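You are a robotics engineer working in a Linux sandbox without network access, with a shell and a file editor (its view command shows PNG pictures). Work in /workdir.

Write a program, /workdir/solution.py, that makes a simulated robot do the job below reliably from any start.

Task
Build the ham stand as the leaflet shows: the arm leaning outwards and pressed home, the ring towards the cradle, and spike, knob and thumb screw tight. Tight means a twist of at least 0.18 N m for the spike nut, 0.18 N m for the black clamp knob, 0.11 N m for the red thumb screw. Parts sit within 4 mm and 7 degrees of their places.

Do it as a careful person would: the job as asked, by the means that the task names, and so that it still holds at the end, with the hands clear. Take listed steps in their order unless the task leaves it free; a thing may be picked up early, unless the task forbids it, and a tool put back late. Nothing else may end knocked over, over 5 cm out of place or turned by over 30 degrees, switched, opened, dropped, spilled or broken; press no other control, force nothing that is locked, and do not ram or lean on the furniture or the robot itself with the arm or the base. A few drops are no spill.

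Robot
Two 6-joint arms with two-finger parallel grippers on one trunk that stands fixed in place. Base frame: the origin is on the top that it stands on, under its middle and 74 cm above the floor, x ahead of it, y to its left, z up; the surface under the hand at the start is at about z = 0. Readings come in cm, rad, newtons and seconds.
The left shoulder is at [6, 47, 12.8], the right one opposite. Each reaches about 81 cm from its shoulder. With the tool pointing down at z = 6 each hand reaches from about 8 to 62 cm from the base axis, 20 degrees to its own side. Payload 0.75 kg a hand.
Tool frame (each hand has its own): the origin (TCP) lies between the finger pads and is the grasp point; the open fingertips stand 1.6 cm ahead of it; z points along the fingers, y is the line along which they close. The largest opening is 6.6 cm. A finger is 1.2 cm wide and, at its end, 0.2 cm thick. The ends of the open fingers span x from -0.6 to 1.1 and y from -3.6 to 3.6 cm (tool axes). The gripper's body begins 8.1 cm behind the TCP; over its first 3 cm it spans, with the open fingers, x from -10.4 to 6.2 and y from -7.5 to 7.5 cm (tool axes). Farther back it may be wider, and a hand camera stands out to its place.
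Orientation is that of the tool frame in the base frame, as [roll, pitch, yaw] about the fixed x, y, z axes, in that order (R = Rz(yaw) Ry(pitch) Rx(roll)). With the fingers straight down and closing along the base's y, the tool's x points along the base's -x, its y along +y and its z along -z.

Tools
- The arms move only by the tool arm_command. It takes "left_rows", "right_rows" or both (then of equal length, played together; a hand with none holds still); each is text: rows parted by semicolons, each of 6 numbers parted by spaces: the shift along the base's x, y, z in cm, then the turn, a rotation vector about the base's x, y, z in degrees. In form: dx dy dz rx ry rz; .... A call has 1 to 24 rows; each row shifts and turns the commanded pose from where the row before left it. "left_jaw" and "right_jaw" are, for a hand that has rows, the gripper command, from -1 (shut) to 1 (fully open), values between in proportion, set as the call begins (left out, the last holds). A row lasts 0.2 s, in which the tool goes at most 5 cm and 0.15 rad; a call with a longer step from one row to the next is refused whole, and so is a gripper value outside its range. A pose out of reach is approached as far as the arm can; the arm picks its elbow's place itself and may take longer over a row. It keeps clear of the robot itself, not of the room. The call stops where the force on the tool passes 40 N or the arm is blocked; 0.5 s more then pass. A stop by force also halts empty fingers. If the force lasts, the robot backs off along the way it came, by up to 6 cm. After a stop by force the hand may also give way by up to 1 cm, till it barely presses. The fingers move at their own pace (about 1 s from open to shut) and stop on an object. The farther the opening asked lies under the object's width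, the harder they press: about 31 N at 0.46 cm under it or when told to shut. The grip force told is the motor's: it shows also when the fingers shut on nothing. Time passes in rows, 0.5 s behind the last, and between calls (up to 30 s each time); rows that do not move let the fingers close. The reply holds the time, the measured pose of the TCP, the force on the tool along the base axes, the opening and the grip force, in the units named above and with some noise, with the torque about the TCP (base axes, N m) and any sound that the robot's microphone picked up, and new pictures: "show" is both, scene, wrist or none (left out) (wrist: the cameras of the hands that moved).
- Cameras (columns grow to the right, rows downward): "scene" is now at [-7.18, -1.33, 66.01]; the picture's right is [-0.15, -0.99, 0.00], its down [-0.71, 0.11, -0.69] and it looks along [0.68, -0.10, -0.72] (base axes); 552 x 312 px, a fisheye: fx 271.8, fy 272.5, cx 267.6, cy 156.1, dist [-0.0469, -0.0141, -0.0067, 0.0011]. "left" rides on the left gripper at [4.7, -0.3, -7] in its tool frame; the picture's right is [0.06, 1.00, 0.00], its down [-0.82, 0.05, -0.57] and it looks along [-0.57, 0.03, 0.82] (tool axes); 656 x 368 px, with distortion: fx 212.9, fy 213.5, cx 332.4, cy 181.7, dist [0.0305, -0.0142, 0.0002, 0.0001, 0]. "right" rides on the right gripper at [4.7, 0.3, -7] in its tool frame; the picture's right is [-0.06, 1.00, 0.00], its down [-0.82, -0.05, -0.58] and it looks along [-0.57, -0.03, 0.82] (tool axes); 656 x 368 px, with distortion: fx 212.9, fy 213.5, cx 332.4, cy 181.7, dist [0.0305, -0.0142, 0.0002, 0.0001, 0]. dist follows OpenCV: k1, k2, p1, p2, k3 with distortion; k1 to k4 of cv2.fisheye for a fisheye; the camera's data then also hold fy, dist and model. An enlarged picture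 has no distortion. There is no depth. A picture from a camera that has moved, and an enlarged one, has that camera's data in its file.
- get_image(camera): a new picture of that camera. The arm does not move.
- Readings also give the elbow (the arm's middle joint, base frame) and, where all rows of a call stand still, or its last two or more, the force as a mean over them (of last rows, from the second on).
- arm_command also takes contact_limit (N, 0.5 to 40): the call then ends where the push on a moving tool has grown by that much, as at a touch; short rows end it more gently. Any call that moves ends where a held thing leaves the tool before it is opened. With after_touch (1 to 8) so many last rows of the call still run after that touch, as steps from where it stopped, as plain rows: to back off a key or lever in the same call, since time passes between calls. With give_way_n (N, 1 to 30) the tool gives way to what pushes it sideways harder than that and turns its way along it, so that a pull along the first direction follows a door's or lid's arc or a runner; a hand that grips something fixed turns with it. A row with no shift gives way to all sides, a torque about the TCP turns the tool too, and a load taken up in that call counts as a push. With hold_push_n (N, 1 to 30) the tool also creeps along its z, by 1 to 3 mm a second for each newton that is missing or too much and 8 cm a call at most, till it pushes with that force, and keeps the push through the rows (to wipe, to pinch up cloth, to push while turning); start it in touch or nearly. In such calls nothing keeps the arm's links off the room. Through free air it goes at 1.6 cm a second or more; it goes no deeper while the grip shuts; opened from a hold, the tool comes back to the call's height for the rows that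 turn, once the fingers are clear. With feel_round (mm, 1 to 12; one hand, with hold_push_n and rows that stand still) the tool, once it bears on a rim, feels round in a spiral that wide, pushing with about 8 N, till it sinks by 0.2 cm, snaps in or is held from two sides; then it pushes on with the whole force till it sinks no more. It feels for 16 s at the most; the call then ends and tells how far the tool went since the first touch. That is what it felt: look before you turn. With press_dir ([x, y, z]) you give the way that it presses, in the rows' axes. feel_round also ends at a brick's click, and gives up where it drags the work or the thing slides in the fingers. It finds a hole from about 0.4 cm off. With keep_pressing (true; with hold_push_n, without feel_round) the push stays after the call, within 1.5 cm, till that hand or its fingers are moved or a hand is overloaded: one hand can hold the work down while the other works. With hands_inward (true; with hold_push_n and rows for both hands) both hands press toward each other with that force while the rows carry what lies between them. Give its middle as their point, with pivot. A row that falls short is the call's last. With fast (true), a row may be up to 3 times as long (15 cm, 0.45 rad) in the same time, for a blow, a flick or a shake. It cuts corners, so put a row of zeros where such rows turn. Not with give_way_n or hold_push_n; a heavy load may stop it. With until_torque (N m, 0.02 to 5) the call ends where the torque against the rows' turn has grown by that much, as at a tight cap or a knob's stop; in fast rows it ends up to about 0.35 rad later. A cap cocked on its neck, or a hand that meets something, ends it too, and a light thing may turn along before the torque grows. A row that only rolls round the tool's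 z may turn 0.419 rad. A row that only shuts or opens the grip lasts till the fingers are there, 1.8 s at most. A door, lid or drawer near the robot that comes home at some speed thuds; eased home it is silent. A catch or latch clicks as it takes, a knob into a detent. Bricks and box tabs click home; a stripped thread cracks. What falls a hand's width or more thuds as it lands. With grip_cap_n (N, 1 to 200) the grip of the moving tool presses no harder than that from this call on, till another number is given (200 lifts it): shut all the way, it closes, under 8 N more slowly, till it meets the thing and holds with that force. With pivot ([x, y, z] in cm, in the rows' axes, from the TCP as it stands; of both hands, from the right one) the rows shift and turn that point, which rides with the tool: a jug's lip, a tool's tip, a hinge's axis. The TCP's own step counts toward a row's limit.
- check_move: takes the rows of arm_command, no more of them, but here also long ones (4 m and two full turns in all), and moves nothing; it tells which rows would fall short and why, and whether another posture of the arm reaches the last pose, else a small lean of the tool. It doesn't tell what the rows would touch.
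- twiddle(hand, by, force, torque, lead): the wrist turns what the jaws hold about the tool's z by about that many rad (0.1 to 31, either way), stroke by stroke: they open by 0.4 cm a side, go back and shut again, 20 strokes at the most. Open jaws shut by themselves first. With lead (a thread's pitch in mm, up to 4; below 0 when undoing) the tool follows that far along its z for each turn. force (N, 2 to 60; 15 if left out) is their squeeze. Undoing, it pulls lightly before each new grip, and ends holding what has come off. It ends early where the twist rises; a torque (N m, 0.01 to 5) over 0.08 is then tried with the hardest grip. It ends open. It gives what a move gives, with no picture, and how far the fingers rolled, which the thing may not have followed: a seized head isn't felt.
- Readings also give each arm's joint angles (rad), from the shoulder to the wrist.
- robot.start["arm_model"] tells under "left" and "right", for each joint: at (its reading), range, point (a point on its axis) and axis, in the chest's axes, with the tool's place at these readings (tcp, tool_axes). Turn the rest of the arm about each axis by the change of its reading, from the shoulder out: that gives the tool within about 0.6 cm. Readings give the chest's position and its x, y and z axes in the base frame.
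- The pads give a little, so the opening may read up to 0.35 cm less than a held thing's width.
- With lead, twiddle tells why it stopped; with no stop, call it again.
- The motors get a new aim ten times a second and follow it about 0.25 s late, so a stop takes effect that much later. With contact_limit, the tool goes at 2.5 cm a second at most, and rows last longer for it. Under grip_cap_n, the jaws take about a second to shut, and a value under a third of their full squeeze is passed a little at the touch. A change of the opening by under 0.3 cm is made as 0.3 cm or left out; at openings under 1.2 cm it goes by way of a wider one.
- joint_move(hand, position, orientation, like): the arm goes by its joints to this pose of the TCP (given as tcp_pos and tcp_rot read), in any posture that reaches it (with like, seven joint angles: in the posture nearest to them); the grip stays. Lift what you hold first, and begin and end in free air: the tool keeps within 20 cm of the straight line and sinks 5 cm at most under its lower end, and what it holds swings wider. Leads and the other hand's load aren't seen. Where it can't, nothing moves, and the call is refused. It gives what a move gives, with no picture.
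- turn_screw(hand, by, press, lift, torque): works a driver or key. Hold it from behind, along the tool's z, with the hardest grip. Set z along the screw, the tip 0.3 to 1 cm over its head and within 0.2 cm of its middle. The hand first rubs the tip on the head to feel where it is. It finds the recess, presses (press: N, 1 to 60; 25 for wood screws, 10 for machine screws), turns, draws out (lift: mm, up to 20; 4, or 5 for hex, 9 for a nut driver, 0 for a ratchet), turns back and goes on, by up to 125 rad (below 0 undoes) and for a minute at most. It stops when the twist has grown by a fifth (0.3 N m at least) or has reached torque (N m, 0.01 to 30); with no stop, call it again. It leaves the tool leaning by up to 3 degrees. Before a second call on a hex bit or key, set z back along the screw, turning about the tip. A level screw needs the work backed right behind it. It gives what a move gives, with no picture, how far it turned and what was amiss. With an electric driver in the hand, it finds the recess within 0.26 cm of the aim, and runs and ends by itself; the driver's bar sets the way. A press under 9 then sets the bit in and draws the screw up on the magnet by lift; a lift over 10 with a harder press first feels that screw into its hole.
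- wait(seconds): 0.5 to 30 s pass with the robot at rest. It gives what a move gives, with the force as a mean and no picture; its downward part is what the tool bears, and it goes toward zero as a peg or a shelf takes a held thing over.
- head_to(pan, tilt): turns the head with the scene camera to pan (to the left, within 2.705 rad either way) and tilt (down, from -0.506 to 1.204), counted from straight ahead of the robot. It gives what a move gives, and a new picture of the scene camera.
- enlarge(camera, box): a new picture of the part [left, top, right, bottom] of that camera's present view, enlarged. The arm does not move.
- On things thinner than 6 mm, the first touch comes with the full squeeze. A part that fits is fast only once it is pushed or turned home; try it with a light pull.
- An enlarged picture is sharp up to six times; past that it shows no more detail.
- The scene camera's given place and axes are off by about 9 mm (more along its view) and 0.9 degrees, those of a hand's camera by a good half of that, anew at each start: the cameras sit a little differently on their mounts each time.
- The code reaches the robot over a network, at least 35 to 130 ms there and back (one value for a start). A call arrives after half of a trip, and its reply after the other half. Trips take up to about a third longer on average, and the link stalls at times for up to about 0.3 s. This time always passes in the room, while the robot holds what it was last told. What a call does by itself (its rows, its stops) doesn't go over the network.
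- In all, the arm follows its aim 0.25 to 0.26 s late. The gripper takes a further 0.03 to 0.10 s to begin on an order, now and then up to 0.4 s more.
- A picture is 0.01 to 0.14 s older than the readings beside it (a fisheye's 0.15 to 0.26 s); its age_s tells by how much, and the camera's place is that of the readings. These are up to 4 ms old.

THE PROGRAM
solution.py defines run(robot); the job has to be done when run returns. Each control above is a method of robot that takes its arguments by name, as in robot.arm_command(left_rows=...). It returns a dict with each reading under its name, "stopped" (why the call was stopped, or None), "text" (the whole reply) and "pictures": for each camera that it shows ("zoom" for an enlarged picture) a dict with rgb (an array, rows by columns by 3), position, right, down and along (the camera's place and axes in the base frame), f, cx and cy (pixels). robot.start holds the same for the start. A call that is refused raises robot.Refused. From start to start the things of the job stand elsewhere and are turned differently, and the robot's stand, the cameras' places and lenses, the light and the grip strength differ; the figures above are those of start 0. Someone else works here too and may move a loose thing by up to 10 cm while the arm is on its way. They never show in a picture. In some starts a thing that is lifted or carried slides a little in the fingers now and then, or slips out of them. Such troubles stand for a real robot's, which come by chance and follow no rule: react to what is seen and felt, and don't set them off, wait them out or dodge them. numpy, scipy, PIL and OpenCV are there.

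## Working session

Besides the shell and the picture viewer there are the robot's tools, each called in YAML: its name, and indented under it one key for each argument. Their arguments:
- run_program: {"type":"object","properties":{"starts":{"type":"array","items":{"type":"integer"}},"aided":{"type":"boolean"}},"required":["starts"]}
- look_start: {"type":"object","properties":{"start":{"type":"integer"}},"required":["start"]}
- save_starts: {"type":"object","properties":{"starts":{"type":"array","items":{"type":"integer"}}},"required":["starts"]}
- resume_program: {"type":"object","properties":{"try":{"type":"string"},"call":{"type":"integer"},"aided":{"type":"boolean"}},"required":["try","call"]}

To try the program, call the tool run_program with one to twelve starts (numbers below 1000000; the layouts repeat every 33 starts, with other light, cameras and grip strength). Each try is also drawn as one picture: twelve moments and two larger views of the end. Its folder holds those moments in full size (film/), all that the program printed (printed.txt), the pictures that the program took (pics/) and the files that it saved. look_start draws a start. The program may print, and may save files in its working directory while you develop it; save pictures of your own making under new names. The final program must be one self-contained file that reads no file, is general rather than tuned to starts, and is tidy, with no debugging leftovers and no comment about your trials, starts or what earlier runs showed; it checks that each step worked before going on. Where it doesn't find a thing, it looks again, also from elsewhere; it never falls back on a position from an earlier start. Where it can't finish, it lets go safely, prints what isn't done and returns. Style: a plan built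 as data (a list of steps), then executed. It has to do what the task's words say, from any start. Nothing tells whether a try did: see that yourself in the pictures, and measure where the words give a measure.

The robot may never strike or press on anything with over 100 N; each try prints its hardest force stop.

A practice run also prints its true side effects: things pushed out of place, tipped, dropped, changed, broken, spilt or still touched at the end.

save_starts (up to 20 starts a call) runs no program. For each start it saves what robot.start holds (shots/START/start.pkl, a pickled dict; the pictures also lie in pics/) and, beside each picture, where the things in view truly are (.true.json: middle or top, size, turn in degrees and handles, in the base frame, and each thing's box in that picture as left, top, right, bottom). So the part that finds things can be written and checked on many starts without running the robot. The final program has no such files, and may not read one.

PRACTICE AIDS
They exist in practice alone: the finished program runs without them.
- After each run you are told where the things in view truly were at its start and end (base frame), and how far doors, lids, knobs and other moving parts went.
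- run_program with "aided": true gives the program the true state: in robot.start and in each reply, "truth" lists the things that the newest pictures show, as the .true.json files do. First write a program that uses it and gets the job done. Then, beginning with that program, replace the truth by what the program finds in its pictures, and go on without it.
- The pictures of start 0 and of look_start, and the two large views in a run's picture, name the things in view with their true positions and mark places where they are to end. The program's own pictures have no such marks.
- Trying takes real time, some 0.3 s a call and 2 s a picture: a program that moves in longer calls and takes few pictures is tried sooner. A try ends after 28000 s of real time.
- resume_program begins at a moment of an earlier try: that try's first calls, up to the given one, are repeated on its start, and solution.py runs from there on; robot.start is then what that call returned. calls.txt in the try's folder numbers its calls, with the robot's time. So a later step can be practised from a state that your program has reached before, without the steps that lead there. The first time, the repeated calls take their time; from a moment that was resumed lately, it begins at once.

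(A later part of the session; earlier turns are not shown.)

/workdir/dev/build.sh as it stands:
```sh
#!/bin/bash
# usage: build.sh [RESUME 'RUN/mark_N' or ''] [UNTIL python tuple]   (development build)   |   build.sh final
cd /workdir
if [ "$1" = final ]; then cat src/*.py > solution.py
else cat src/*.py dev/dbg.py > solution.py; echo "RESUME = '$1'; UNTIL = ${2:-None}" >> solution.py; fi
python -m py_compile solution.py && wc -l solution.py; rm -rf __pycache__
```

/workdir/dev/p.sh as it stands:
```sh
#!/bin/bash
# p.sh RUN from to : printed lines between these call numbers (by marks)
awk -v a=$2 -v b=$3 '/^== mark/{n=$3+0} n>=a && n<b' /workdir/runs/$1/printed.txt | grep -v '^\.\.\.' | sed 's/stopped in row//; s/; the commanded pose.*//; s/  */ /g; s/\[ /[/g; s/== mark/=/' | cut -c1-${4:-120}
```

```bash
cd /workdir && cat src/80_looker.py src/90_plan.py dev/dbg.py
```

```text
# ---------------------------------------------------------------- looking about

def facing(yaw, tilt=0.0):
    """The tool's axes with the fingers down, the camera on the side of yaw, and tilted towards it."""
    return rot(Z * yaw) @ rot(X * np.pi) @ rot(Y * tilt)


def nearer(point):
    return min(SIDES, key=lambda side: np.linalg.norm(shoulder(side) - point))


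class Looker:
    """Keeps the world up to date by the cameras of the head and the hands."""

    def __init__(self, robot):
        self.world, self.hands, self.parked = World(), {}, set()
        self.belief = self.world.belief
        for side in SIDES:
            self.hands[side] = Hand(robot, self.world, side, self.hands)
        self.eyes = Eyes(robot, self.world, self.hands)
        self.refuted = []       # things with places where they seemed to be, but were not
        self.least = 1.18       # the score at which a sighting is believed

    def park(self, keep=None):
        for side, hand in self.hands.items():
            if side != keep and side not in self.parked:
                hand.travel(pose((24, 50 * SIDES[side], 32), facing(np.pi)), margin=3)
                self.parked.add(side)

    def use(self, side):
        """The hand of this side, with the other one out of its way."""
        self.park(keep=side)
        self.parked.discard(side)
        return self.hands[side]

    def look_at(self, hand, name, border=1.0):
        """Makes sure of a thing. True if it has not moved."""
        view = self.eyes.shoot(hand.side, apply(self.world.place(name), KINDS[name].cloud), border)
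        verdict = self.eyes.observe(view, name, wary=True)
        if verdict == 'gone':
            raise Lost(name)
        return verdict != 'moved'

    def look_from(self, side, target, distance, scatter):
        """Brings a hand's camera this far from a point, from a direction chosen by chance. False if it cannot."""
        space = self.hands[side].space()
        for attempt in range(600):
            lean = np.r_[self.world.random.normal(0, scatter + attempt / 1500, 2), 0]
            axes = rot(lean) @ facing(self.world.random.uniform(0, 2 * np.pi), 0.3)
            tool = pose(target - axes @ (LENS[:3, 3] + distance * unit(Z - 0.45 * X)), axes)
            joints = joints_for(side, tool)
            if leeway(joints) > 0.1 and space.room(joints) > 2.9:
                self.use(side).travel(tool, None if self.world.held_by(side) else WIDEST, margin=3)
                return True
        return False

    def scan_from_head(self):
        self.park()
        tiles = [np.array(list(product((x, x + 42), (y, y + 50), (0,)))) for x in (-8, 30) for y in (-73, -25, 23)]
        chart = Chart([self.eyes.shoot('scene')] + [self.eyes.shoot('scene', tile, 0) for tile in tiles], (-18, -90), (86, 82))
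        if self.world.table is None:
            self.world.stand_at(chart.table_top())
        return recognise(self.world, self.eyes, chart, self.least, self.refuted)

    def scan_from_hand(self, point, half, distance, leniency=0.0):
        """Searches a square of the table with the nearer hand's camera. Returns the sightings that are in doubt."""
        world, target = self.world, np.r_[point[:2], 0]
        side = nearer(target)
        if not self.look_from(side, target, distance, 0.1):
            return []
        view = self.eyes.shoot(side, np.array(oblong(2 * half, 2 * half, 0, *target[:2])), 0)
        for name, carrier in world.carrier.items():
            if carrier is None and np.abs(apply(world.place(name), KINDS[name].hull) - target).max(axis=1).min() < half - 2:
                self.eyes.observe(view, name, wary=True)
        chart = Chart([self.eyes.aimed(view)], target[:2] - half, target[:2] + half, 200 // half)
        return recognise(world, self.eyes, chart, self.least - leniency, self.refuted)

    def find(self, name):
        """Looks for a thing where it was last seen, then from the head, then all over the table from the hands."""
        last, hints = self.world.last_seen.get(name), []
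        if last is not None:
            hints += self.scan_from_hand(last, 14, 27)
            self.refuted += [(name, last)] * (name not in [hint.name for hint in hints])
        if name not in self.world.carrier:
            hints += self.scan_from_head()
        hints = [(hint.place[:3, 3], 12, 22, 0.1) for hint in sorted(hints, key=lambda hint: -hint.score) if hint.name == name]
        for square in hints[:3] + [(point, 22, 32) for point in product((32, 8, 54), (-16, 16, -48, 48))]:
            if name not in self.world.carrier:
                self.scan_from_hand(*square)
        if name not in self.world.carrier:
            self.refuted.clear()
            self.least = max(0.95, self.least - 0.12)
            raise Trouble(f'the {name} is nowhere to be seen')

    def confirm(self, name, cameras):
        """Looks at a thing and all that bears it, with one camera after the other till it is seen. True if it is."""
        world = self.world
        for camera in cameras:
            if camera == 'scene':
                self.park()
            elif not self.look_from(camera, world.middle(name), 22, 0.4):
                continue
            for link in world.chain(name):
                view = self.eyes.shoot(camera, apply(world.place(link), KINDS[link].hull), 3)
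                if self.eyes.observe(view, link, wary=True) in SEEN and link == name:
                    return True
        return False

    def check_swing(self, name):
        """Looks whether a part has swung round on its stud, and notes it if so."""
        world, seat, believed = self.world, SEATS[name], self.belief.poses[name]
        stud, best = world.seat_place(seat)[:3, 3], (0.55, believed)
        if self.look_from(nearer(stud), stud, 24, 0.25):
            view, blockers = self.eyes.shoot(nearer(stud), stud[None], 12), world.shapes(without=name)
            for spin in spins(Z, np.arange(0, 360, 20) * DEG):
                self.belief.poses[name] = swung = seat.place @ spin @ inv(seat.place) @ believed
                found = self.eyes.match(view, KINDS[name].shape, world.chain(name), blockers, world.mishap(name))
                if found and found.score > best[0]:
                    best = found.score, swung
            self.belief.poses[name] = best[1]
            self.eyes.observe(view, name, wary=True)

    def survey(self):
        for side in SIDES:
            self.eyes.observe_fingers(self.eyes.wide[side])
        self.eyes.turn_head(0.0, 1.05)
        self.scan_from_head()

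    def calibrate(self, side):
        """Learns the arm's errors from how the base and the fingers look in several postures."""
        if 'base' not in self.world.carrier:
            self.find('base')
        good = 0
        for _ in range(8):
            target = apply(self.world.place('base'), [self.world.random.uniform(-12, 12), 0, PLATE_TOP])
            if self.look_from(side, target, self.world.random.uniform(22, 28), 0.35):
                view = self.eyes.shoot(side)
                good += self.eyes.observe(view, 'base', wary=good > 1) in SEEN
                if good < 3:
                    self.eyes.observe_fingers(view)
                if good == 4:
                    return
        raise Lost('base')

    def find_all(self):
        for name in KINDS:
            if name not in self.world.carrier and name != 'leaflet':
                self.find(name)


# ---------------------------------------------------------------- the job

PLAN = [
    ('survey',),
    ('calibrate', 'left'),
    ('calibrate', 'right'),
    ('find_all',),
    ('draw_base',),
    ('make_room',),
    ('fit', 'dish'),
    ('fit', 'spacer'),
    ('fit', 'cradle'),
    ('fit', 'nut'),
    ('tighten', 'nut'),
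    ('fit', 'arm'),
    ('press', 'arm'),
    ('fit', 'ring'),
    ('fit', 'washer'),
    ('fit', 'knob'),
    ('tighten', 'knob'),
    ('fit', 'screw'),
    ('tighten', 'screw'),
    ('inspect',),
]
ATTEMPTS = 9        # for each step


def attempt(robot, action, *arguments):
    """Runs an action. Returns what stood in its way, if anything did."""
    try:
        action(*arguments)
    except (Trouble, robot.Refused, np.linalg.LinAlgError) as trouble:
        print(f'{action.__name__}: {trouble}')
        return trouble
    return None


def carry_out(robot, worker, done):
    """Works through the plan, and goes back in it for a part that has come off. Returns the steps left undone."""
    world, failures, trouble = worker.world, Counter(), None
    while True:
        done -= {step for step in done if step[-1] in SEATS and world.seats.get(step[-1]) is not SEATS[step[-1]]}
        if set(KINDS) - set(world.carrier) - {'leaflet'}:
            done.discard(('find_all',))
        steps = [step for step in PLAN if step not in done]
        if not steps or failures[steps[0]] >= ATTEMPTS:
            return steps
        step = steps[0]
        world.wary = failures[step] > 0
        if trouble:
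            trouble = attempt(robot, worker.recover, trouble, failures[step])
        else:
            trouble = attempt(robot, getattr(worker, step[0]), *step[1:])
            if not trouble:
                done.add(step)
        failures[step] += bool(trouble)


def run(robot):
    worker = Worker(robot)
    undone = carry_out(robot, worker, set())
    if undone:
        for action in (worker.empty_hands, worker.park):
            if attempt(robot, action):
                attempt(robot, action)
        print('Not done:', ', '.join(' '.join(step) for step in undone))
    else:
        print('The ham stand is built.')


# ---- development aids (not part of the final program)
import pickle, time, json, os
np.set_printoptions(precision=2, suppress=True, linewidth=220)
STEP = [0]; SHOTS = [0]; CALLS = [0]; KEEP = True
def jpg(rgb): return cv2.imencode('.jpg', rgb, [cv2.IMWRITE_JPEG_QUALITY, 95, cv2.IMWRITE_JPEG_SAMPLING_FACTOR, cv2.IMWRITE_JPEG_SAMPLING_FACTOR_444])[1]
class Counted:
    """counts the calls, and saves the world at marks so that a try can be resumed"""
    def __init__(self, robot): self.r = robot; self.start = robot.start; self.Refused = robot.Refused
    def __getattr__(self, n):
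        f = getattr(self.r, n)
        def g(**k):
            CALLS[0] += 1; r = f(**k); self.last = r
            if r.get('stopped'): print('   STOPPED', r['stopped'][:110])
            for l in r.get('text', '').split('\n'):
                if 'sound' in l or 'heard' in l: print('   SOUND', CALLS[0], l)
            return r
        return g
def mark(w, tag):
    d = dict(world=w.world.__dict__, belief=w.belief.__dict__, hands={s: {k: v for k, v in h.__dict__.items() if k not in ('robot', 'world', 'reply', 'pair')} for s, h in w.hands.items()},
             wide={c: {k: x for k, x in v.__dict__.items() if k not in ('rgb', 'smooth', 'im')} for c, v in w.eyes.wide.items()}, extra={k: v for k, v in w.__dict__.items() if k not in ('robot', 'world', 'belief', 'hands', 'eyes', 'recover')}, calls=CALLS[0], shots=SHOTS[0])
    d['world'] = {k: v for k, v in d['world'].items() if k != 'belief'}
    d['world']['seats'] = {n: -1 if s is SEATS[n] else [t is s for t in LODGINGS[n]].index(True) for n, s in w.world.seats.items()}; d['step'] = STEP[0]
    pickle.dump(d, open(f'mark_{CALLS[0]}.pkl', 'wb')); print(f'== mark {CALLS[0]}: {tag}', flush=True)
def restore(w, path):
    d = pickle.load(open(path, 'rb')); w.world.__dict__.update(d['world']); w.belief.__dict__.update(d['belief']); w.__dict__.update(d['extra'])
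    w.world.seats = {n: SEATS[n] if s < 0 else LODGINGS[n][s] for n, s in w.world.seats.items()}; STEP[0] = d['step']
    for s, h in w.hands.items(): h.__dict__.update(d['hands'][s])
    for c, v in d['wide'].items(): w.eyes.wide[c] = View.__new__(View); w.eyes.wide[c].__dict__.update(v)
    CALLS[0] = d['calls']; SHOTS[0] = d['shots']
LAST = [0]; _match = Eyes.match
def match_dbg(self, view, shape, chain, blockers, *a, **k):
    prior = self.world.belief.locate(chain); r = _match(self, view, shape, chain, blockers, *a, **k)
    name = next((n for n, kind in KINDS.items() if kind.shape is shape), 'fingers')
    if a and r is not None and r.score < LAST[0] + 0.03: return r
    LAST[0] = -1 if r is None else r.score
    if not hasattr(view, 'n'):
        SHOTS[0] += 1; view.n = SHOTS[0]; view.im = (255 * (view.rgb[..., ::-1] / 255.) ** .7).astype('uint8'); view.k = 0
    if r is not None:
        ch = r.update[2]
        print(f'   #{view.n} {view.source} {name}{" WARY" * len(a)} sup {r.support:.2f} surp {r.surprise:.1f} d', ch[:3], (ch[3:] / DEG).round(1))
        p = nudge(prior, ch); pts, _ = view.outline(shape, p, blockers, count=250)
        for a in view.project(apply(p, pts)):
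            cv2.circle(view.im, (int(round(a[0] * 16)), int(round(a[1] * 16))), 12, [(255, 255, 0), (255, 0, 255), (0, 255, 255), (0, 255, 0)][view.k % 4], -1, cv2.LINE_AA, 4)
        view.k += 1; cv2.putText(view.im, f'#{view.n} {name} {r.support:.2f} {r.surprise:.1f}', (3, 14 * view.k), 0, .45, (255, 0, 0), 1)
        pickle.dump(dict(rgb=jpg(view.rgb), focal=view.focal, middle=view.middle, dist=view.dist, fisheye=view.fisheye, camera=view.camera, place=p, prior=prior, cov=r.update[1], name=name, source=view.source,
                         carrier=dict(self.world.carrier), places={n: self.world.place(n) for n in list(self.world.carrier) + list(SIDES)}, joints=dict(self.world.joints), openings=dict(self.world.openings)), open(f'v{view.n:03d}_{name}.pkl', 'wb')) if KEEP else None
    cv2.imwrite(f'v{view.n:03d}.jpg', view.im)
    return r
Eyes.match = match_dbg
def start_truth():
    s = int(os.getcwd().split('start')[-1].split('_')[0]) % 33
    return {t['name'].split()[-1]: t for c in ('scene', 'left', 'right') for t in json.load(open(f'/workdir/shots/{s}/pics/000_{c}.true.json'))['things']}
def show(h):
    t=h.berth.place@h.spin@h.grasp.tool
    return '%s(%s%2.0f,%3.0f t%2.0f)'%(h.side[0],h.berth.seat.carrier[0]+' ' if h.berth.seat else '',*t[:2,3],np.degrees(np.arccos(np.clip(-t[2,2],-1,1))))
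LOG = []
_send = Hand.send
def send_dbg(self, rows, opening=None, **o):
    before = dict(q0=self.joints, aim0=self.aim); r = _send(self, rows, opening, **o); p = self.reply; s = self.side
    LOG.append(dict(before, n=CALLS[0], side=s, rows=np.array(rows), opening=opening, o=o, q=self.joints, goal=self.goal, told=self.told, stopped=r, held=self.world.held_by(s),
                    w=np.r_[p[s + '_force'], p[s + '_ft_torque']], mean=p.get(s + '_mean force'), op=self.opening))
    return r
Hand.send = send_dbg
_hop = Hand.hop
def hop_dbg(self, joints):
    before = dict(q0=self.joints, aim0=self.aim); t0 = self.told; _hop(self, joints); p = self.reply; s = self.side; want = frames(s, joints)[5]
    LOG.append(dict(before, n=CALLS[0], side=s, rows=np.array([gap(want, t0)]), opening=None, o={'hop': (gap(self.told, want)[:3] * 10).round(1)}, q=self.joints, goal=joints, told=self.told, stopped=None,
                    held=self.world.held_by(s), w=np.r_[p[s + '_force'], p[s + '_ft_torque']], op=self.opening, bias=self.bias, clock=p['clock']))
Hand.hop = hop_dbg
def dump(): pickle.dump(LOG, open('log.pkl', 'wb'))
def extra_text(r): return ' | '.join(l for l in r['text'].split('\n') if not l.startswith(('left_', 'right_', 'clock', 'chest', 'head')))
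def resumed(robot, path):
    r = Counted(robot); r.start = pickle.load(open('/workdir/shots/0/start.pkl', 'rb')); w = Worker(r); restore(w, '/workdir/runs/' + path + '.pkl'); return w

_plan = plan_holds
def plan_holds(world, name, goals, avoid=()):
    t = time.process_time(); H = _plan(world, name, goals, avoid)
    print(name, 'plan', ' '.join(show(h) for h in H[world.carrier[name] in SIDES:]), '%.0fs' % (time.process_time() - t)); return H
_drag = plan_drag
def plan_drag(world, b):
    d = _drag(world, b); print('drag', spare_reach(world.place('base')), d and (d.handle[0], gap(d.path[-1], d.path[0]), show(d.hold), d.in_the_way)); return d
_recognise = recognise
def recognise(world, eyes, chart, *a):
    had = set(world.carrier); SHOTS[0] += 1
    pickle.dump(dict(chart=dict({k: v for k, v in chart.__dict__.items() if k not in ('smooth', 'colours', 'slate')}, rgb=jpg(chart.rgb), seen=np.packbits(chart.seen)), world={k: v for k, v in world.__dict__.items() if k not in ('belief', 'seats')}, belief=world.belief.__dict__), open(f'chart{SHOTS[0]:03d}.pkl', 'wb'))
    hints = _recognise(world, eyes, chart, *a); im = chart.rgb[..., ::-1].copy(); eyes.aimed(chart)
    for n in world.carrier:
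        p = world.place(n); pts, _ = chart.outline(KINDS[n].shape, p, count=300)
        for a in chart.project(apply(p, pts)): cv2.circle(im, (int(a[0] * 16), int(a[1] * 16)), 10, (255, 255, 0) if n in had else (255, 0, 255), -1, cv2.LINE_AA, 4)
    cv2.imwrite(f'v{SHOTS[0]:03d}.jpg', im)
    print(f'   #{SHOTS[0]} chart', chart.source, *[f'{n}{world.middle(n).round(1)}' for n in world.carrier if n not in had], 'MISSING', [n for n in KINDS if n not in world.carrier], [(h.name, round(float(h.score), 2)) for h in hints if h.name not in world.carrier]); return hints
_anchor = Eyes.anchor
def anchor_dbg(self, view, s): print('%s %.2f;' % (s.name, s.score), end=' '); _anchor(self, view, s)
Eyes.anchor = anchor_dbg
for _n in ('pick', 'let_go'):
    def _wrapped(self, *a, _f=getattr(Worker, _n), _n=_n):
        r = _f(self, *a); mark(self, _n + ' ' + [x for x in a if isinstance(x, str)][0]); return r
    setattr(Worker, _n, _wrapped)
NUMBER = int(os.getcwd().split('start')[-1].split('_')[0]) if 'start' in os.getcwd() else 0
DICE = np.random.default_rng(NUMBER); DOOMED = {n for n in SEATS if NUMBER >= 990000 and DICE.random() < 0.6}
_follow = Hand.follow
def follow_dbg(self, corners, **o):
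    held = self.world.held_by(self.side)
    if 'opening' in o and held in DOOMED and len(corners) > 2:
        DOOMED.discard(held); _follow(self, corners[:DICE.integers(2, min(len(corners), 7))]); print('INJECTED DROP', held, self.world.middle(held)); self.jaw(WIDEST)
        self.world.forget(held); raise Trouble(f'DROP {held}')
    _follow(self, corners, **o)
Hand.follow = follow_dbg
AGAIN = [0]; _is_on = Worker.is_on
def is_on_dbg(self, name):
    r = _is_on(self, name)
    if r and name == 'ring' and RESUME and UNTIL == ('fit', 'ring') and AGAIN[0] < 30:
        AGAIN[0] += 1; self.world.wary = True; print('RING', self.world.off_seat(name) / np.repeat([1, DEG], 3)); return False
    return r
Worker.is_on = is_on_dbg
import traceback
def run(robot):
    global attempt
    w = resumed(robot, RESUME) if RESUME else Worker(Counted(robot)); notes = []; t0 = time.time(); _attempt = attempt
    if UNTIL: del PLAN[PLAN.index(UNTIL) + 1:]
    def attempt(robot, action, *a):
        step = (action.__name__, *a)
        if step[0] != 'recover' and step in PLAN:
            STEP[0] = PLAN.index(step)
            if STEP[0]: mark(w, 'begin ' + ' '.join(step))
        t = _attempt(robot, action, *a)
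        if t: notes.append(f'{CALLS[0]}:{t}'.replace('the ', '')[:60])
        return t
    try:
        left = carry_out(robot, w, set(PLAN[:STEP[0]]))
        if left: notes.insert(0, f'GAVE UP at {left[0]}')
    except Exception:
        print(traceback.format_exc()); notes.insert(0, 'CRASH ' + traceback.format_exc()[-200:])
    dump(); print(' ' * 2500); print(f'calls {CALLS[0]} real {time.time() - t0:.0f} s', *notes[:12], sep=' | ')
```

```bash
cd /workdir && cat src/60_hand.py src/65_eyes.py
```

```text
# ---------------------------------------------------------------- moving a hand

LEVERS = np.array([40, 40, 35, 20, 20, 5])      # about how far each joint is from what it moves


def loads(side, joints):
    """The lever with which the hand's weight acts on each joint."""
    links = frames(side, joints)
    hand = (links[5] @ [0, 0, -12, 1])[..., :3]
    return np.stack([np.sum(np.cross(Z, hand - link[..., :3, 3]) * (link[..., :3, :3] @ axis), axis=-1)
                     for link, axis in zip(links, JOINT_AXES)], axis=-1)


def dead_band(side, joints):
    """How far friction lets each joint trail its aim."""
    return ([1.6, 0, 7.8, 3.4, 3.6, 1.7] + np.abs(loads(side, joints)) * [0, 0.285, 0, 0, 0, 0]) / 1000


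def sag(side, joints):
    """How far weight draws each joint beyond what its motor is told."""
    return loads(side, joints) * [0, 0.42, 0.15, 0.87, 0.74, 0] / 1000


class Hand:
    """Moves one arm. Joint values are as the robot reads them; tool poses are the true ones."""

    def __init__(self, robot, world, side, pair):
        self.robot, self.world, self.side, self.pair = robot, world, side, pair
        self.read(robot.start)
        self.aim = self.joints      # what the motors are told
        self.goal = self.joints     # where that is meant to bring them
        self.bias = np.zeros(6)     # what an aim that is set outright has been found to lack
        self.before, self.heading = self.joints, np.zeros((1, 6))

    def read(self, reply):
        self.reply = reply
        self.told = pose(reply[self.side + '_tcp_pos'],
                         Rotation.from_euler('xyz', reply[self.side + '_tcp_rot']).as_matrix())
        joints = joints_for(self.side, self.told)
        way = np.abs(joints - self.world.joints.get(self.side, joints)) @ LEVERS
        self.world.belief.fade(self.side + ' play', np.exp(-way / 150), PLAY)
        self.world.joints[self.side] = self.joints = joints
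        self.world.openings[self.side] = self.opening = reply[self.side + '_opening']

    @property
    def tool(self):
        return self.world.place(self.side)

    def twist(self):
        """The torque with which the hand turns a thing clockwise."""
        return -self.told[:3, 2] @ self.reply[self.side + '_ft_torque']

    def joints_to(self, tools):
        """The readings at which the true tool has these poses."""
        ideal = joints = joints_for(self.side, np.array([self.leant(tool) for tool in tools]))
        for _ in range(4):
            reached = joints_for(self.side, self.world.belief.locate(arm_chain(self.side, joints)))
            joints = joints + wrap(ideal - reached)
            joints[..., 2] = np.maximum(joints[..., 2], 0.12)
        return joints

    def send(self, rows, opening=None, **options):
        """One call with these twists as its rows. Returns why the robot stopped, if it did."""
        if opening is not None:
            options[self.side + '_jaw'] = float(np.clip(2 * opening / WIDEST - 1, -1, 1))
        options[self.side + '_rows'] = '; '.join(
            ' '.join(f'{value:.4f}' for value in row / np.repeat([1, DEG], 3)) for row in rows)
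        return self.heed(self.robot.arm_command(**options), 'hold_push_n' in options)

    def heed(self, reply, yielded=False):
        for hand in self.pair.values():
            hand.read(reply)
            if reply['stopped'] or hand is self and yielded:
                hand.aim = hand.goal = hand.joints
        held = self.world.held_by(self.side)
        if held and 'left the tool' in (reply['stopped'] or ''):
            self.world.forget(held)
            raise Trouble(f'the {held} has slipped out of the fingers')
        return reply['stopped']

    def command(self, aims, **options):
        """Moves the motors' aim through these joint values."""
        aims = subdivide(self.side, [self.aim, *aims], 4.6, 0.42 if options.get('fast') else 0.145)
        tools = frames(self.side, aims - sag(self.side, aims))[5]
        rows = [gap(b, a) for a, b in zip(tools, tools[1:])]
        for first in range(0, len(rows), 24):
            if self.send(rows[first:first + 24], **options):
                return self.reply['stopped']
        self.aim = aims[-1]
        return None

    def drive(self, path, **options):
        """Goes along joint values with each joint's aim one dead band ahead of it."""
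        rates = np.diff(path, axis=0, prepend=[self.goal])
        self.before, self.heading = self.joints, np.clip(rates * LEVERS / 0.01, -1, 1)
        self.goal = path[-1]
        return self.command(path + dead_band(self.side, path) * self.heading, **options)

    def tally(self):
        """After a free move: works out from the readings where the aim has got to."""
        way, band = np.sign(self.heading[-1]), dead_band(self.side, self.joints)
        self.aim = np.where((self.joints - self.before) * way > 0.001, self.joints + band * way,
                            np.clip(self.aim, self.joints - band, self.joints + band))
        self.goal = self.joints

    def follow(self, corners, **options):
        """Goes through free air, in stretches after each of which the drift is taken out."""
        path = subdivide(self.side, [self.goal, *corners], 3.3, 0.35 if options.get('fast') else 0.13)[1:]
        for stretch in np.split(path, [cut for cut in range(len(path) - 3, 1, -16)][::-1]):
            stopped = self.drive(stretch, **options) if len(stretch) else None
            if stopped:
                raise Bump(self.side, stopped)
            self.tally()

    def leant(self, tool):
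        """A tool pose, leant towards the shoulder as far as it takes to bring it within reach."""
        origin = self.world.belief.locate([pose(shoulder(self.side)), self.side + ' foot'])[:3, 3]
        for _ in range(50):
            wrist = apply(tool, -WRIST * Z)
            if np.linalg.norm(wrist - origin) < UPPER_ARM + FOREARM - 0.4:
                return tool
            tool = nudge(tool, np.r_[0, 0, 0, 0.01 * unit(np.cross(wrist - tool[:3, 3], origin - wrist))])
        raise Trouble(f'the {self.side} hand cannot reach so far')

    def line(self, tool, step):
        """The joints along a straight line to a tool pose."""
        start = self.world.belief.locate(arm_chain(self.side, self.goal))
        twist = gap(tool, start)
        count = int(max(np.linalg.norm(twist[:3]) / step, np.linalg.norm(twist[3:]) / 0.1)) + 1
        path = self.joints_to([nudge(start, twist * share) for share in np.linspace(0, 1, count + 1)[1:]])
        if np.abs(np.diff(path, axis=0, prepend=[self.goal])).max() > 0.7:
            raise Trouble(f'the {self.side} hand cannot follow a straight line here')
        return path

    def slide(self, tool, **options):
        self.follow(self.line(tool, 1.5), **options)

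    def push(self, tool, step=0.5, **options):
        """Aims at a tool pose that it may be kept from reaching."""
        return self.drive(self.line(tool, step), **options)

    def feel_round(self):
        self.send(np.zeros((3, 6)), hold_push_n=6, feel_round=3, press_dir=[0, 0, -1])

    def hop(self, joints):
        """A short move through free air. It sets the motors' aim outright, which is truer than shifting it."""
        way = np.sign(joints - self.joints) * (np.abs(joints - self.joints) * LEVERS > 0.03)
        aim = joints + dead_band(self.side, joints) * way
        told = frames(self.side, aim + self.bias - sag(self.side, aim))[5]
        try:
            stopped = self.heed(self.robot.joint_move(
                hand=self.side, position=told[:3, 3].tolist(), like=self.reply[self.side + '_joint angles'],
                orientation=Rotation.from_matrix(told[:3, :3]).as_euler('xyz').tolist()))
        except self.robot.Refused:
            self.follow([joints])
            return
        if stopped:
            raise Bump(self.side, stopped)
        lack = 0.4 * np.clip(joints - self.joints, -0.012, 0.012) * np.abs(way)
        self.bias, self.aim, self.goal = np.clip(self.bias + lack, -0.015, 0.015), aim - lack, self.joints

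    def settle(self, tool, point=None, within=0.08, tries=5):
        """Corrects until a point that rides with the tool is where it would be at this tool pose."""
        point = tool[:3, 3] if point is None else point
        for _ in range(tries):
            miss = apply(self.tool @ inv(tool), point) - point
            if np.all(np.abs(miss) < within) and np.linalg.norm(gap(tool, self.tool)[3:]) < 1.0 * DEG:
                break
            path = self.line(tool, 1.5)
            if len(path) == 1 and leeway(path[0]) > -0.02:
                self.hop(path[0])
            else:
                self.follow(path)

    def jaw(self, opening, **options):
        """Opens or shuts the fingers. A stop by force halts them, so they are told again."""
        for _ in range(3):
            if not self.send([np.zeros(6)], opening, **options):
                return

    def space(self, ignore=(), opening=None):
        held = self.world.held_by(self.side)
        load = apply(self.world.belief.poses[held], KINDS[held].cloud) if held else np.zeros((0, 3))
        return Space(self.side, [TABLE] + self.world.obstacles(self.side, ignore), opening or self.opening, load)

    def back_off(self):
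        """Leaves a tight place: empty fingers go back the way they came, a load goes up."""
        away = shift(z=3) @ self.tool if self.world.held_by(self.side) else self.tool @ shift(z=-3)
        space, joints = self.space(), joints_for(self.side, np.array([self.tool, away]))
        if space.room(joints[0]) < min(0.4, space.room(joints[1]) - 0.1) and leeway(joints[1]) > -0.1:
            self.slide(away)

    def travel(self, tool, opening=None, margin=1.5):
        """Goes to a tool pose by a free way. The fingers take the new opening as soon as there is room for it."""
        start, goal = joints_for(self.side, self.tool), joints_for(self.side, tool)
        wide, final = self.space(opening=max(self.opening, opening or 0)), self.space(opening=opening)
        path = subdivide(self.side, [start, *wide.route(start, goal, margin, self.world.wary)], 3.0, 0.12)
        clear = next((index for index, joints in enumerate(path) if not opening or final.room(joints) > 0.8), len(path) - 1)
        path = self.joints_to(frames(self.side, path)[5])
        self.follow(path[1:clear + 1])
        self.follow(path[clear + 1:], opening=opening)
        if opening and abs(self.opening - opening) > 0.35:
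            self.jaw(opening)


# ---------------------------------------------------------------- looking

SEEN = ('there', 'moved')


class Eyes:
    """Takes pictures and works what they show into the world."""

    def __init__(self, robot, world, hands):
        self.robot, self.world, self.hands = robot, world, hands
        self.wide = {camera: self.view(camera, picture) for camera, picture in robot.start['pictures'].items()}

    def view(self, camera, picture):
        view = View(picture)
        view.source = camera
        if camera == 'scene':
            middle = self.wide['scene'].told if 'scene' in getattr(self, 'wide', {}) else view.told
            view.mount = [middle, 'scene', inv(middle) @ view.told]
        else:
            view.mount = [LENS, camera + ' lens', inv(self.hands[camera].told @ LENS) @ view.told]
        return self.aimed(view)

    def chain(self, view):
        return self.world.chain(None if view.source == 'scene' else view.source) + view.mount

    def aimed(self, view):
        view.camera = self.world.belief.locate(self.chain(view))
        return view

    def turn_head(self, pan, tilt):
        picture = self.robot.head_to(pan=pan, tilt=tilt)['pictures']['scene']
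        del self.wide['scene']
        self.wide['scene'] = self.view('scene', picture)

    def shoot(self, camera, points=None, border=1.0):
        """A picture: the whole view, or the part round these points enlarged."""
        wide = self.aimed(self.wide[camera])
        if points is not None:
            pixels = wide.project(points)
            spare = border * wide.focal[0] / np.linalg.norm(points - wide.eye, axis=1)[:, None]
            corner = np.array([wide.width, wide.height])
            low = np.clip((pixels - spare).min(axis=0), 0, corner - 60)
            high = np.clip((pixels + spare).max(axis=0), low + 60, corner)
            if np.all(high - low < 0.9 * corner) or camera == 'scene':
                reply = self.robot.enlarge(camera=camera, box=[int(value) for value in (*low, *high)])
                return self.view(camera, reply['pictures']['zoom'])
        return self.view(camera, self.robot.get_image(camera=camera)['pictures'][camera])

    def match(self, view, shape, chain, blockers, doubt=np.zeros((6, 6))):
        """The best fit of a shape near where its chain puts it, and what the filter needs to take it in."""
        self.aimed(view)
        prior, slopes, covariance = self.world.belief.relative(chain, self.chain(view))
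        middle, axes = apply(prior, shape.centre), np.kron(np.eye(2), prior[:3, :3])
        distance = np.linalg.norm(middle - view.eye)
        sight = pose(rotation=swing(Z, middle - view.eye))
        covariance = covariance + axes @ doubt @ axes.T + spread(
            (0.012, 0.012, distance * (0.003 + 0.02 / shape.radius)), 0.03 / shape.radius, sight)
        across = np.linalg.eigvalsh(sight[:3, :2].T @ covariance[:3, :3] @ sight[:3, :2])[-1] ** 0.5
        twist = np.linalg.eigvalsh(covariance[3:, 3:])[-1] ** 0.5
        blur = np.hypot(across, twist * shape.radius / 2) / distance * view.focal[0]
        if len(view.outline(shape, prior, blockers, count=120)[0]) < 12:
            return None
        starts = [(prior, 2.5)] + [(prior, min(8, 1.5 * blur))] * int(blur > 2.5)
        if blur > 4:
            random = np.random.default_rng(0)
            guesses = [prior] + [nudge(prior, random.multivariate_normal(np.zeros(6), covariance))
                                 for _ in range(int(min(24, blur)))]
            starts += [(start, 6) for start in seek(shape, guesses, view, 3 * across, blockers)]
        results = []
        for start, reach in starts:
            place, after, support = fit(shape, prior, covariance, [view], start, blockers, reach)
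            change = gap(place, prior)
            surprise = np.sqrt(change @ np.linalg.solve(covariance, change))
            results.append(Match(support - 0.004 * surprise ** 2, support, surprise, (slopes, covariance, change, after)))
        return max(results, key=lambda result: result.score)

    def observe(self, view, name, wary=False):
        """Corrects the belief by a thing's outline; if wary, it also tries whether the thing has been moved.

        Returns how it found the thing: 'there', 'moved', 'gone' or 'unclear'."""
        world = self.world
        question = (view, KINDS[name].shape, world.chain(name), world.shapes(without=name))
        found, verdict = self.match(*question), 'there'
        if found is None:
            return 'unclear'
        if wary:
            other = self.match(*question, world.mishap(name))
            if other.sound and (other.score > found.score + 0.06 or not found.sound):
                world.belief.loosen(name, world.mishap(name))
                found, verdict = other, 'moved'
        if not found.sound:
            return 'unclear' if name in world.seats and found.support > 0.37 and found.surprise < 3 else 'gone'
        world.belief.absorb(*found.update)
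        return verdict

    def anchor(self, view, sighting):
        """Ties a thing that has just been found to the camera that saw it."""
        shape, chain = KINDS[sighting.name].shape, self.world.chain(sighting.name)
        prior, slopes, covariance = self.world.belief.relative(chain, self.chain(self.aimed(view)))
        place, after, _ = fit(shape, prior, covariance, [view], blockers=self.world.shapes(sighting.name), reach=4)
        self.world.belief.absorb(slopes, covariance, gap(place, prior), after)

    def observe_fingers(self, view):
        found = self.match(view, finger_edges(self.world.openings[view.source]), self.world.chain(view.source), ())
        if found is not None and found.support > 0.55:
            self.world.belief.absorb(*found.update)


@dataclass
class Match:
    score: float
    support: float
    surprise: float
    update: tuple

    @property
    def sound(self):
        return self.support > 0.45 and self.surprise < 6
```

```bash
cd /workdir && ls runs | tail -15; ls runs/034_start110/ | grep mark | tr '\n' ' '; dev/build.sh 034_start110/mark_382 "('fit','ring')"
```

```text
032_start990014
032_start990015
033_start990015
034_start101
034_start102
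034_start104
034_start107
034_start108
034_start110
034_start112
034_start117
034_start118
034_start122
034_start123
034_start129
mark_1054.pkl mark_1057.pkl mark_116.pkl mark_12.pkl mark_141.pkl mark_154.pkl mark_170.pkl mark_184.pkl mark_198.pkl mark_211.pkl mark_233.pkl mark_244.pkl mark_25.pkl mark_253.pkl mark_269.pkl mark_284.pkl mark_344.pkl mark_356.pkl mark_369.pkl mark_382.pkl mark_393.pkl mark_409.pkl mark_423.pkl mark_43.pkl mark_439.pkl mark_449.pkl mark_465.pkl mark_478.pkl mark_516.pkl mark_526.pkl mark_540.pkl mark_553.pkl mark_567.pkl mark_577.pkl mark_592.pkl mark_601.pkl mark_614.pkl mark_623.pkl mark_642.pkl mark_655.pkl mark_668.pkl mark_679.pkl mark_693.pkl mark_704.pkl mark_717.pkl mark_727.pkl mark_741.pkl mark_752.pkl mark_771.pkl mark_782.pkl mark_798.pkl mark_808.pkl mark_824.pkl mark_837.pkl mark_856.pkl mark_868.pkl mark_883.pkl mark_894.pkl mark_937.pkl mark_940.pkl mark_944.pkl mark_964.pkl mark_972.pkl mark_975.pkl mark_978.pkl 2611 solution.py
```

resume_program:
  try: "034_start110"
  call: 382

```text
start 110: the program ran to its end; ended at 1588 s after 813 calls; force stops 0; side effects: none; picture: runs/035_start110/film.png
truly, at the start (base frame, cm): slate stand base middle [36.0, -15.0, 3.3], turned -90.0 degrees; steel drip dish middle [44.0, 14.0, 1.0], turned -90.0 degrees; black spacer middle [16.0, -1.6, 1.0], turned -162.0 degrees; steel ham cradle middle [12.5, 15.8, 2.1], turned -100.0 degrees; hoof ring middle [18.3, -24.8, 4.3], turned 43.0 degrees; thick brass washer middle [16.9, -55.8, 0.5], turned -152.0 degrees; spike nut middle [34.7, 14.2, 1.3], turned 48.0 degrees; wooden stand arm middle [29.7, -44.3, 1.7], turned -130.0 degrees; black clamp knob middle [45.4, -58.2, 1.4], turned 150.0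 degrees; red thumb screw middle [33.0, -56.0, 0.9], turned -98.0 degrees; small parts holder middle [44.5, -45.0, 1.2], turned -180.0 degrees
truly, at the end (base frame, cm): slate stand base middle [36.0, -15.0, 3.3], turned -90.0 degrees; steel drip dish middle [36.0, -4.1, 3.3], turned -155.0 degrees; black spacer middle [36.0, -4.1, 3.7], turned -131.0 degrees; steel ham cradle middle [36.0, -4.0, 6.8], turned 90.0 degrees; hoof ring middle [36.0, -27.1, 20.6], turned -89.0 degrees; thick brass washer middle [16.9, -55.8, 0.5], turned -152.0 degrees; spike nut middle [36.0, -4.0, 7.5], turned 28.0 degrees; wooden stand arm middle [36.0, -29.6, 10.9], turned -90.0 degrees; black clamp knob middle [45.4, -58.2, 1.4], turned 150.0 degrees; red thumb screw middle [33.0, -56.0, 0.9], turned -98.0 degrees; small parts holder middle [44.5, -45.0, 1.2], turned -180.0 degrees; leaflet middle [64.4, -7.2, 13.3], turned -99.0 degrees
                                                                                                                                                                                                                                                                                                                                                                                                                                                                                                                                                                                                                                                                                                                                                                                                                                                                                                                                                                                                                                                                                                                                                                                                                                                                                                                                                                                                                                                                                                               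                                                                                                                                                                                                                                                                                                                                                                                                                                                                                                                                                                                                                                                                                                                                                                                                                                                                                         
calls 1195 real 928 s | 574:ring does not stay where it is put | 756:ring does not stay where it is put | 943:ring does not stay where it is put | 1118:ring does not stay where it is put
```

```bash
cd /workdir && grep -E "RING|plan|gone|fit:|recover:" runs/035_start110/printed.txt | cut -c1-150 | head -90; cat tmp/pb.txt
```

```text
ring plan r(16,-27 t 0) r(a 36,-25 t 0) 0s
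ring plan r(a 36,-25 t 0) 0s
RING [ -0.03   0.03   0.64  -0.08 -18.85   0.54]
ring plan r(a 36,-23 t24) r(a 36,-25 t15) 0s
ring plan r(a 36,-25 t15) 0s
RING [  0.01   0.03   0.76   0.07 -21.88   0.  ]
ring plan r(a 36,-23 t24) r(a 36,-25 t10) 0s
ring plan r(a 36,-25 t10) 0s
RING [ -0.02   0.     0.75   0.17 -21.84  -0.11]
ring plan r(a 36,-23 t36) r(a 36,-25 t30) 0s
ring plan r(a 36,-25 t30) 0s
RING [ -0.03   0.02   0.74  -0.14 -21.67   0.89]
ring plan r(a 36,-23 t26) r(a 36,-25 t15) 0s
ring plan r(a 36,-25 t15) 0s
RING [ -0.03   0.03   0.73   0.13 -21.45   0.22]
ring plan r(a 36,-23 t29) r(a 36,-25 t20) 0s
ring plan r(a 36,-25 t20) 0s
RING [ -0.02   0.03   0.73   0.13 -21.54   0.34]
ring plan r(a 36,-23 t26) r(a 36,-25 t15) 0s
ring plan r(a 36,-25 t15) 0s
fit: the ring does not stay where it is put
RING [ -0.02   0.01   0.72   0.17 -21.66   0.18]
ring plan r(a 36,-23 t22) r(a 36,-25 t 5) 0s
ring plan r(a 36,-25 t 4) 0s
RING [  0.     0.03   0.72   0.08 -21.85   0.61]
ring plan r(a 36,-23 t24) r(a 36,-25 t10) 0s
ring plan r(a 36,-25 t10) 0s
RING [ -0.02   0.01   0.73   0.08 -21.64   0.51]
ring plan r(a 36,-23 t26) r(a 36,-25 t15) 0s
ring plan r(a 36,-26 t15) 0s
RING [ -0.02   0.02   0.74   0.15 -21.68   0.21]
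ring plan r(a 36,-23 t23) r(a 36,-25 t10) 0s
ring plan r(a 36,-25 t10) 0s
RING [ -0.02   0.03   0.75   0.11 -22.16   0.53]
ring plan r(a 36,-23 t24) r(a 36,-25 t10) 0s
ring plan r(a 36,-25 t10) 0s
RING [ -0.01   0.02   0.6    0.12 -18.32   0.43]
ring plan r(a 36,-23 t23) r(a 36,-25 t15) 0s
ring plan r(a 36,-25 t15) 0s
RING [ -0.04   0.01   0.61   0.27 -18.49  -0.13]
ring plan r(a 36,-23 t21) r(a 36,-25 t10) 0s
ring plan r(a 36,-26 t10) 0s
fit: the ring does not stay where it is put
RING [ -0.    -0.02   0.72   0.23 -22.02   0.08]
ring plan r(a 36,-23 t26) r(a 36,-25 t15) 0s
ring plan r(a 36,-25 t15) 0s
RING [ -0.03   0.02   0.59   0.19 -17.91   0.34]
ring plan r(a 36,-23 t20) r(a 36,-25 t10) 0s
ring plan r(a 36,-25 t10) 0s
RING [  0.     0.05   0.73   0.17 -21.84   0.51]
ring plan r(a 36,-23 t24) r(a 36,-25 t10) 0s
ring plan r(a 36,-25 t 9) 0s
RING [ -0.01   0.01   0.72   0.22 -21.74   0.31]
ring plan r(a 36,-23 t26) r(a 36,-25 t15) 0s
ring plan r(a 36,-26 t15) 0s
RING [ -0.06   0.02   0.58   0.24 -17.32   0.09]
ring plan r(a 36,-23 t26) r(a 36,-25 t20) 0s
ring plan r(a 36,-25 t19) 0s
RING [ -0.01   0.01   0.74   0.2  -21.91   0.35]
ring plan r(a 36,-23 t26) r(a 36,-25 t15) 0s
ring plan r(a 36,-25 t15) 0s
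RING [ -0.    -0.02   0.71   0.11 -21.68   0.43]
ring plan r(a 36,-23 t26) r(a 36,-25 t15) 0s
ring plan r(a 36,-26 t15) 0s
fit: the ring does not stay where it is put
RING [ -0.05   0.03   0.56   0.22 -16.89   0.04]
ring plan r(a 36,-23 t22) r(a 36,-25 t15) 0s
ring plan r(a 36,-25 t15) 0s
RING [ -0.02   0.01   0.72   0.23 -21.58   0.33]
ring plan r(a 36,-23 t29) r(a 36,-25 t20) 0s
ring plan r(a 36,-25 t20) 0s
RING [ -0.05   0.     0.6    0.16 -18.06   1.04]
ring plan r(a 36,-23 t20) r(a 36,-25 t10) 0s
ring plan r(a 36,-25 t10) 0s
RING [ -0.01   0.     0.72   0.14 -21.66   0.77]
ring plan r(a 36,-23 t23) r(a 36,-25 t10) 0s
ring plan r(a 36,-25 t10) 0s
RING [ -0.01   0.01   0.72   0.16 -21.67   0.57]
ring plan r(a 36,-23 t32) r(a 36,-25 t25) 0s
ring plan r(a 36,-26 t25) 0s
RING [ -0.03   0.02   0.75   0.18 -22.41   0.37]
ring plan r(a 36,-23 t33) r(a 36,-25 t25) 0s
ring plan r(a 36,-25 t25) 0s
RING [ -0.04  -0.01   0.57   0.26 -17.89   0.  ]
ring plan r(a 36,-23 t26) r(a 36,-25 t20) 0s
ring plan r(a 36,-25 t20) 0s
fit: the ring does not stay where it is put
RING [ -0.04   0.01   0.56   0.17 -17.55   0.63]
ring plan r(a 36,-23 t30) r(a 36,-25 t25) 0s
ring plan r(a 36,-25 t25) 0s
034_start107  T[ 87. 137.] L1.75
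034_start108  T[ 86. 135.] L1.88
034_start110  T[ 86. 134.] L1.87  nut 1.18/0.00  washer!! 0.00/0.00
034_start112  T[ 86. 137.] L1.74
034_start117  T[ 86. 134.] L1.87  cradle 1.33/1.19  nut!! 1.09/1.00
034_start118  T[ 85. 135.] L1.75  nut 1.26/1.02
034_start122  T[ 86. 136.] L1.87
034_start123  T[ 85. 134.] L1.62
034_start129  T[ 83. 132.] L1.85  ring!! 0.00/1.01
031_start55  T[ 86. 138.] L1.74  nut 1.22/1.08
031_start59  T[ 84. 134.] L1.61  nut!! 1.14/0.94  ring 1.23/0.97
031_start60  T[ 86. 137.] L1.84  nut 1.23/1.11
031_start64  T[ 86. 136.] L1.87
032_start66  T[ 85. 134.] L1.64
032_start67  T[ 86. 135.] L1.72  nut 1.20/1.12
032_start76  T[ 84. 131.] L1.73  nut 1.38/1.15
032_start83  T[ 87. 137.] L1.88
032_start86  T[ 86. 136.] L1.81  nut 1.42/1.21  knob 1.51/1.24
```

```bash
cd /workdir && ls runs/034_start118/ | grep mark | sed 's/mark_//; s/.pkl//' | sort -n | tr '\n' ' '; dev/p.sh 034_start118 575 640 170 | head -60
```

```text
13 28 44 67 80 100 110 127 137 153 163 173 193 208 267 281 293 311 327 339 355 363 380 394 404 418 431 448 459 478 491 504 513 528 541 557 567 581 592 639 663 664 735 759 781 857 946 964 = 581: let_go ring
ring plan l(a 35, 15 t37) l(a 35, 18 t20) 0s
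 #103 left ring sup 0.82 surp 0.7 d [-0.01 0.04 0.06] [0. -0.1 0. ]
 #104 left ring sup 0.82 surp 1.4 d [-0.05 0. -0.03] [-0.1 0.1 -0. ]
 #105 left ring sup 0.80 surp 0.3 d [0. 0. 0.06] [0.2 -0.1 0.2]
= 592: pick ring
ring plan l(a 35, 18 t20) 0s
 #106 left ring sup 0.77 surp 0.4 d [-0.01 -0. -0.01] [-0.2 -0.1 -0.1]
 #106 left base sup 0.86 surp 1.1 d [0.08 -0.16 -0.02] [-0.1 -0.1 -0. ]
 #106 left arm sup 0.75 surp 0.9 d [0.03 0.01 -0.08] [0.1 0.1 -0.1]
 ring through gate 2.68 [-0.03 0.06 2.19] axis [0.2 -0.2] yaw -0.1 F [8.1, -11.1, 3.8] op 1.85
 ring through gate 0.62 [0.02 0.03 0.04] axis [-0. 0.] yaw 0.3 F [1.7, -3.3, 5.1] op 1.85
 ring down [-0.05 -0.02 -0.01] axis [0.2 0.3] yaw 0.2 F [7.2, -10.9, 4.6] op 1.85
 #107 left ring sup 0.17 surp 2.3 d [0.1 0.21 -0.72] [-25.6 3.3 -0.3]
fit: the ring is not where it should be
 #108 left base sup 0.57 surp 1.8 d [-0.23 -0. -0.36] [-0.4 -0.7 0.2]
 #109 left arm sup 0.16 surp 0.7 d [-0.05 0. 0.01] [0. -0.2 0. ]
 #109 left arm WARY sup 0.46 surp 1.2 d [0.2 -0.01 0.21] [0.7 0.5 -0.4]
 #110 left ring sup 0.14 surp 1.6 d [-0.02 0.16 -0.21] [-11.3 0.8 -1.6]
 #111 left base sup 0.77 surp 1.5 d [0.12 0.11 -0.01] [0.3 0.4 -0.1]
 #111 left base WARY sup 0.82 surp 1.1 d [0.11 0.14 0.1 ] [0.7 0.8 -0.1]
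 #112 left arm sup 0.70 surp 2.1 d [-0.16 0.09 -0.12] [-0.4 -0.5 0.2]
 #113 left ring sup 0.11 surp 0.8 d [-0.02 0.01 -0.1 ] [-1.8 -0.2 -1.1]
 #114 left base sup 0.81 surp 1.5 d [0.21 -0.16 -0.07] [0. 0.2 0.1]
 #115 left arm sup 0.70 surp 1.3 d [-0.06 -0. 0.16] [0. -0.2 0. ]
 #116 left ring sup 0.21 surp 4.2 d [-0.29 0.19 -0.62] [-24.9 2.2 -4.3]
 #116 left ring WARY sup 0.18 surp 1.4 d [-0.21 -0.12 -0.06] [-5.7 -1.1 0.3]
 #117 left base sup 0.72 surp 2.1 d [-0.17 -0.09 -0.25] [-0.2 0.3 -0. ]
 #118 left arm sup 0.39 surp 1.6 d [-0.04 0. 0.07] [0.2 0.2 0.1]
 #118 left arm WARY sup 0.53 surp 2.7 d [-0.21 0.17 0.13] [0.9 -3. -23.8]
 #119 left ring sup 0.14 surp 2.0 d [-0.05 0.25 0.08] [-5.7 2.4 0.2]
 #120 left base sup 0.78 surp 1.3 d [0.05 -0.13 -0.1 ] [-0.2 0. 0. ]
 #121 left arm sup 0.39 surp 2.6 d [0.06 0.03 -0.14] [-0.4 0.4 0.1]
 #121 left arm WARY sup 0.40 surp 0.8 d [0.12 -0.01 -0.13] [-0.5 0.2 0.4]
 #122 left base sup 0.57 surp 2.2 d [-0.12 0.03 -0.35] [0.3 -0.1 -0. ]
 #122 left base WARY sup 0.62 surp 2.0 d [-0.08 0.04 -0.23] [0.4 -1.6 -0. ]
 #123 left arm sup 0.11 surp 0.6 d [-0.04 -0.02 -0.06] [-0.1 0. 0.1]
 #123 left arm WARY sup 0.21 surp 2.0 d [-0.03 -0.3 -0.4 ] [-2.8 -4.7 -0.7]
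 STOPPED 3 (left hand): the force on the tool passed its limit at 44 N (the readings are from after the 
recover: the left hand was stopped: 3 (left hand): the force on the tool passed its limit at 44 N (the readings are from after the stop)
= 639: begin find_all
 #124 left base sup 0.29 surp 2.4 d [0.37 -0.07 0.02] [-0. -0.4 0.2]
 #124 left base WARY sup 0.80 surp 1.8 d [0.92 0.24 -0.14] [0.1 -0.2 2.8]
 #125 chart left MISSING ['ring'] []
 #126 chart scene MISSING ['ring'] [('ring', 0.95), ('ring', 0.94)]
 #127 right base sup 0.80 surp 1.0 d [0.13 0. -0.01] [-0. 0. 0.3]
 #127 right screw sup 0.91 surp 2.3 d [-0.36 0.13 -0.06] [-0.1 0. 1.7]
 #128 chart right MISSING ['ring'] [('ring', 1.03)]
 #129 left leaflet sup 0.07 surp 0.4 d [-0.05 -0.06 0.02] [-0. 0. -0.]
 #129 left leaflet WARY sup 0.50 surp 4.8 d [-1.85 -0.2 0.08] [-2.3 2.3 8.3]
ring 1.53; #130 chart left ring[52.3 21.4 3.4] MISSING [] []
```

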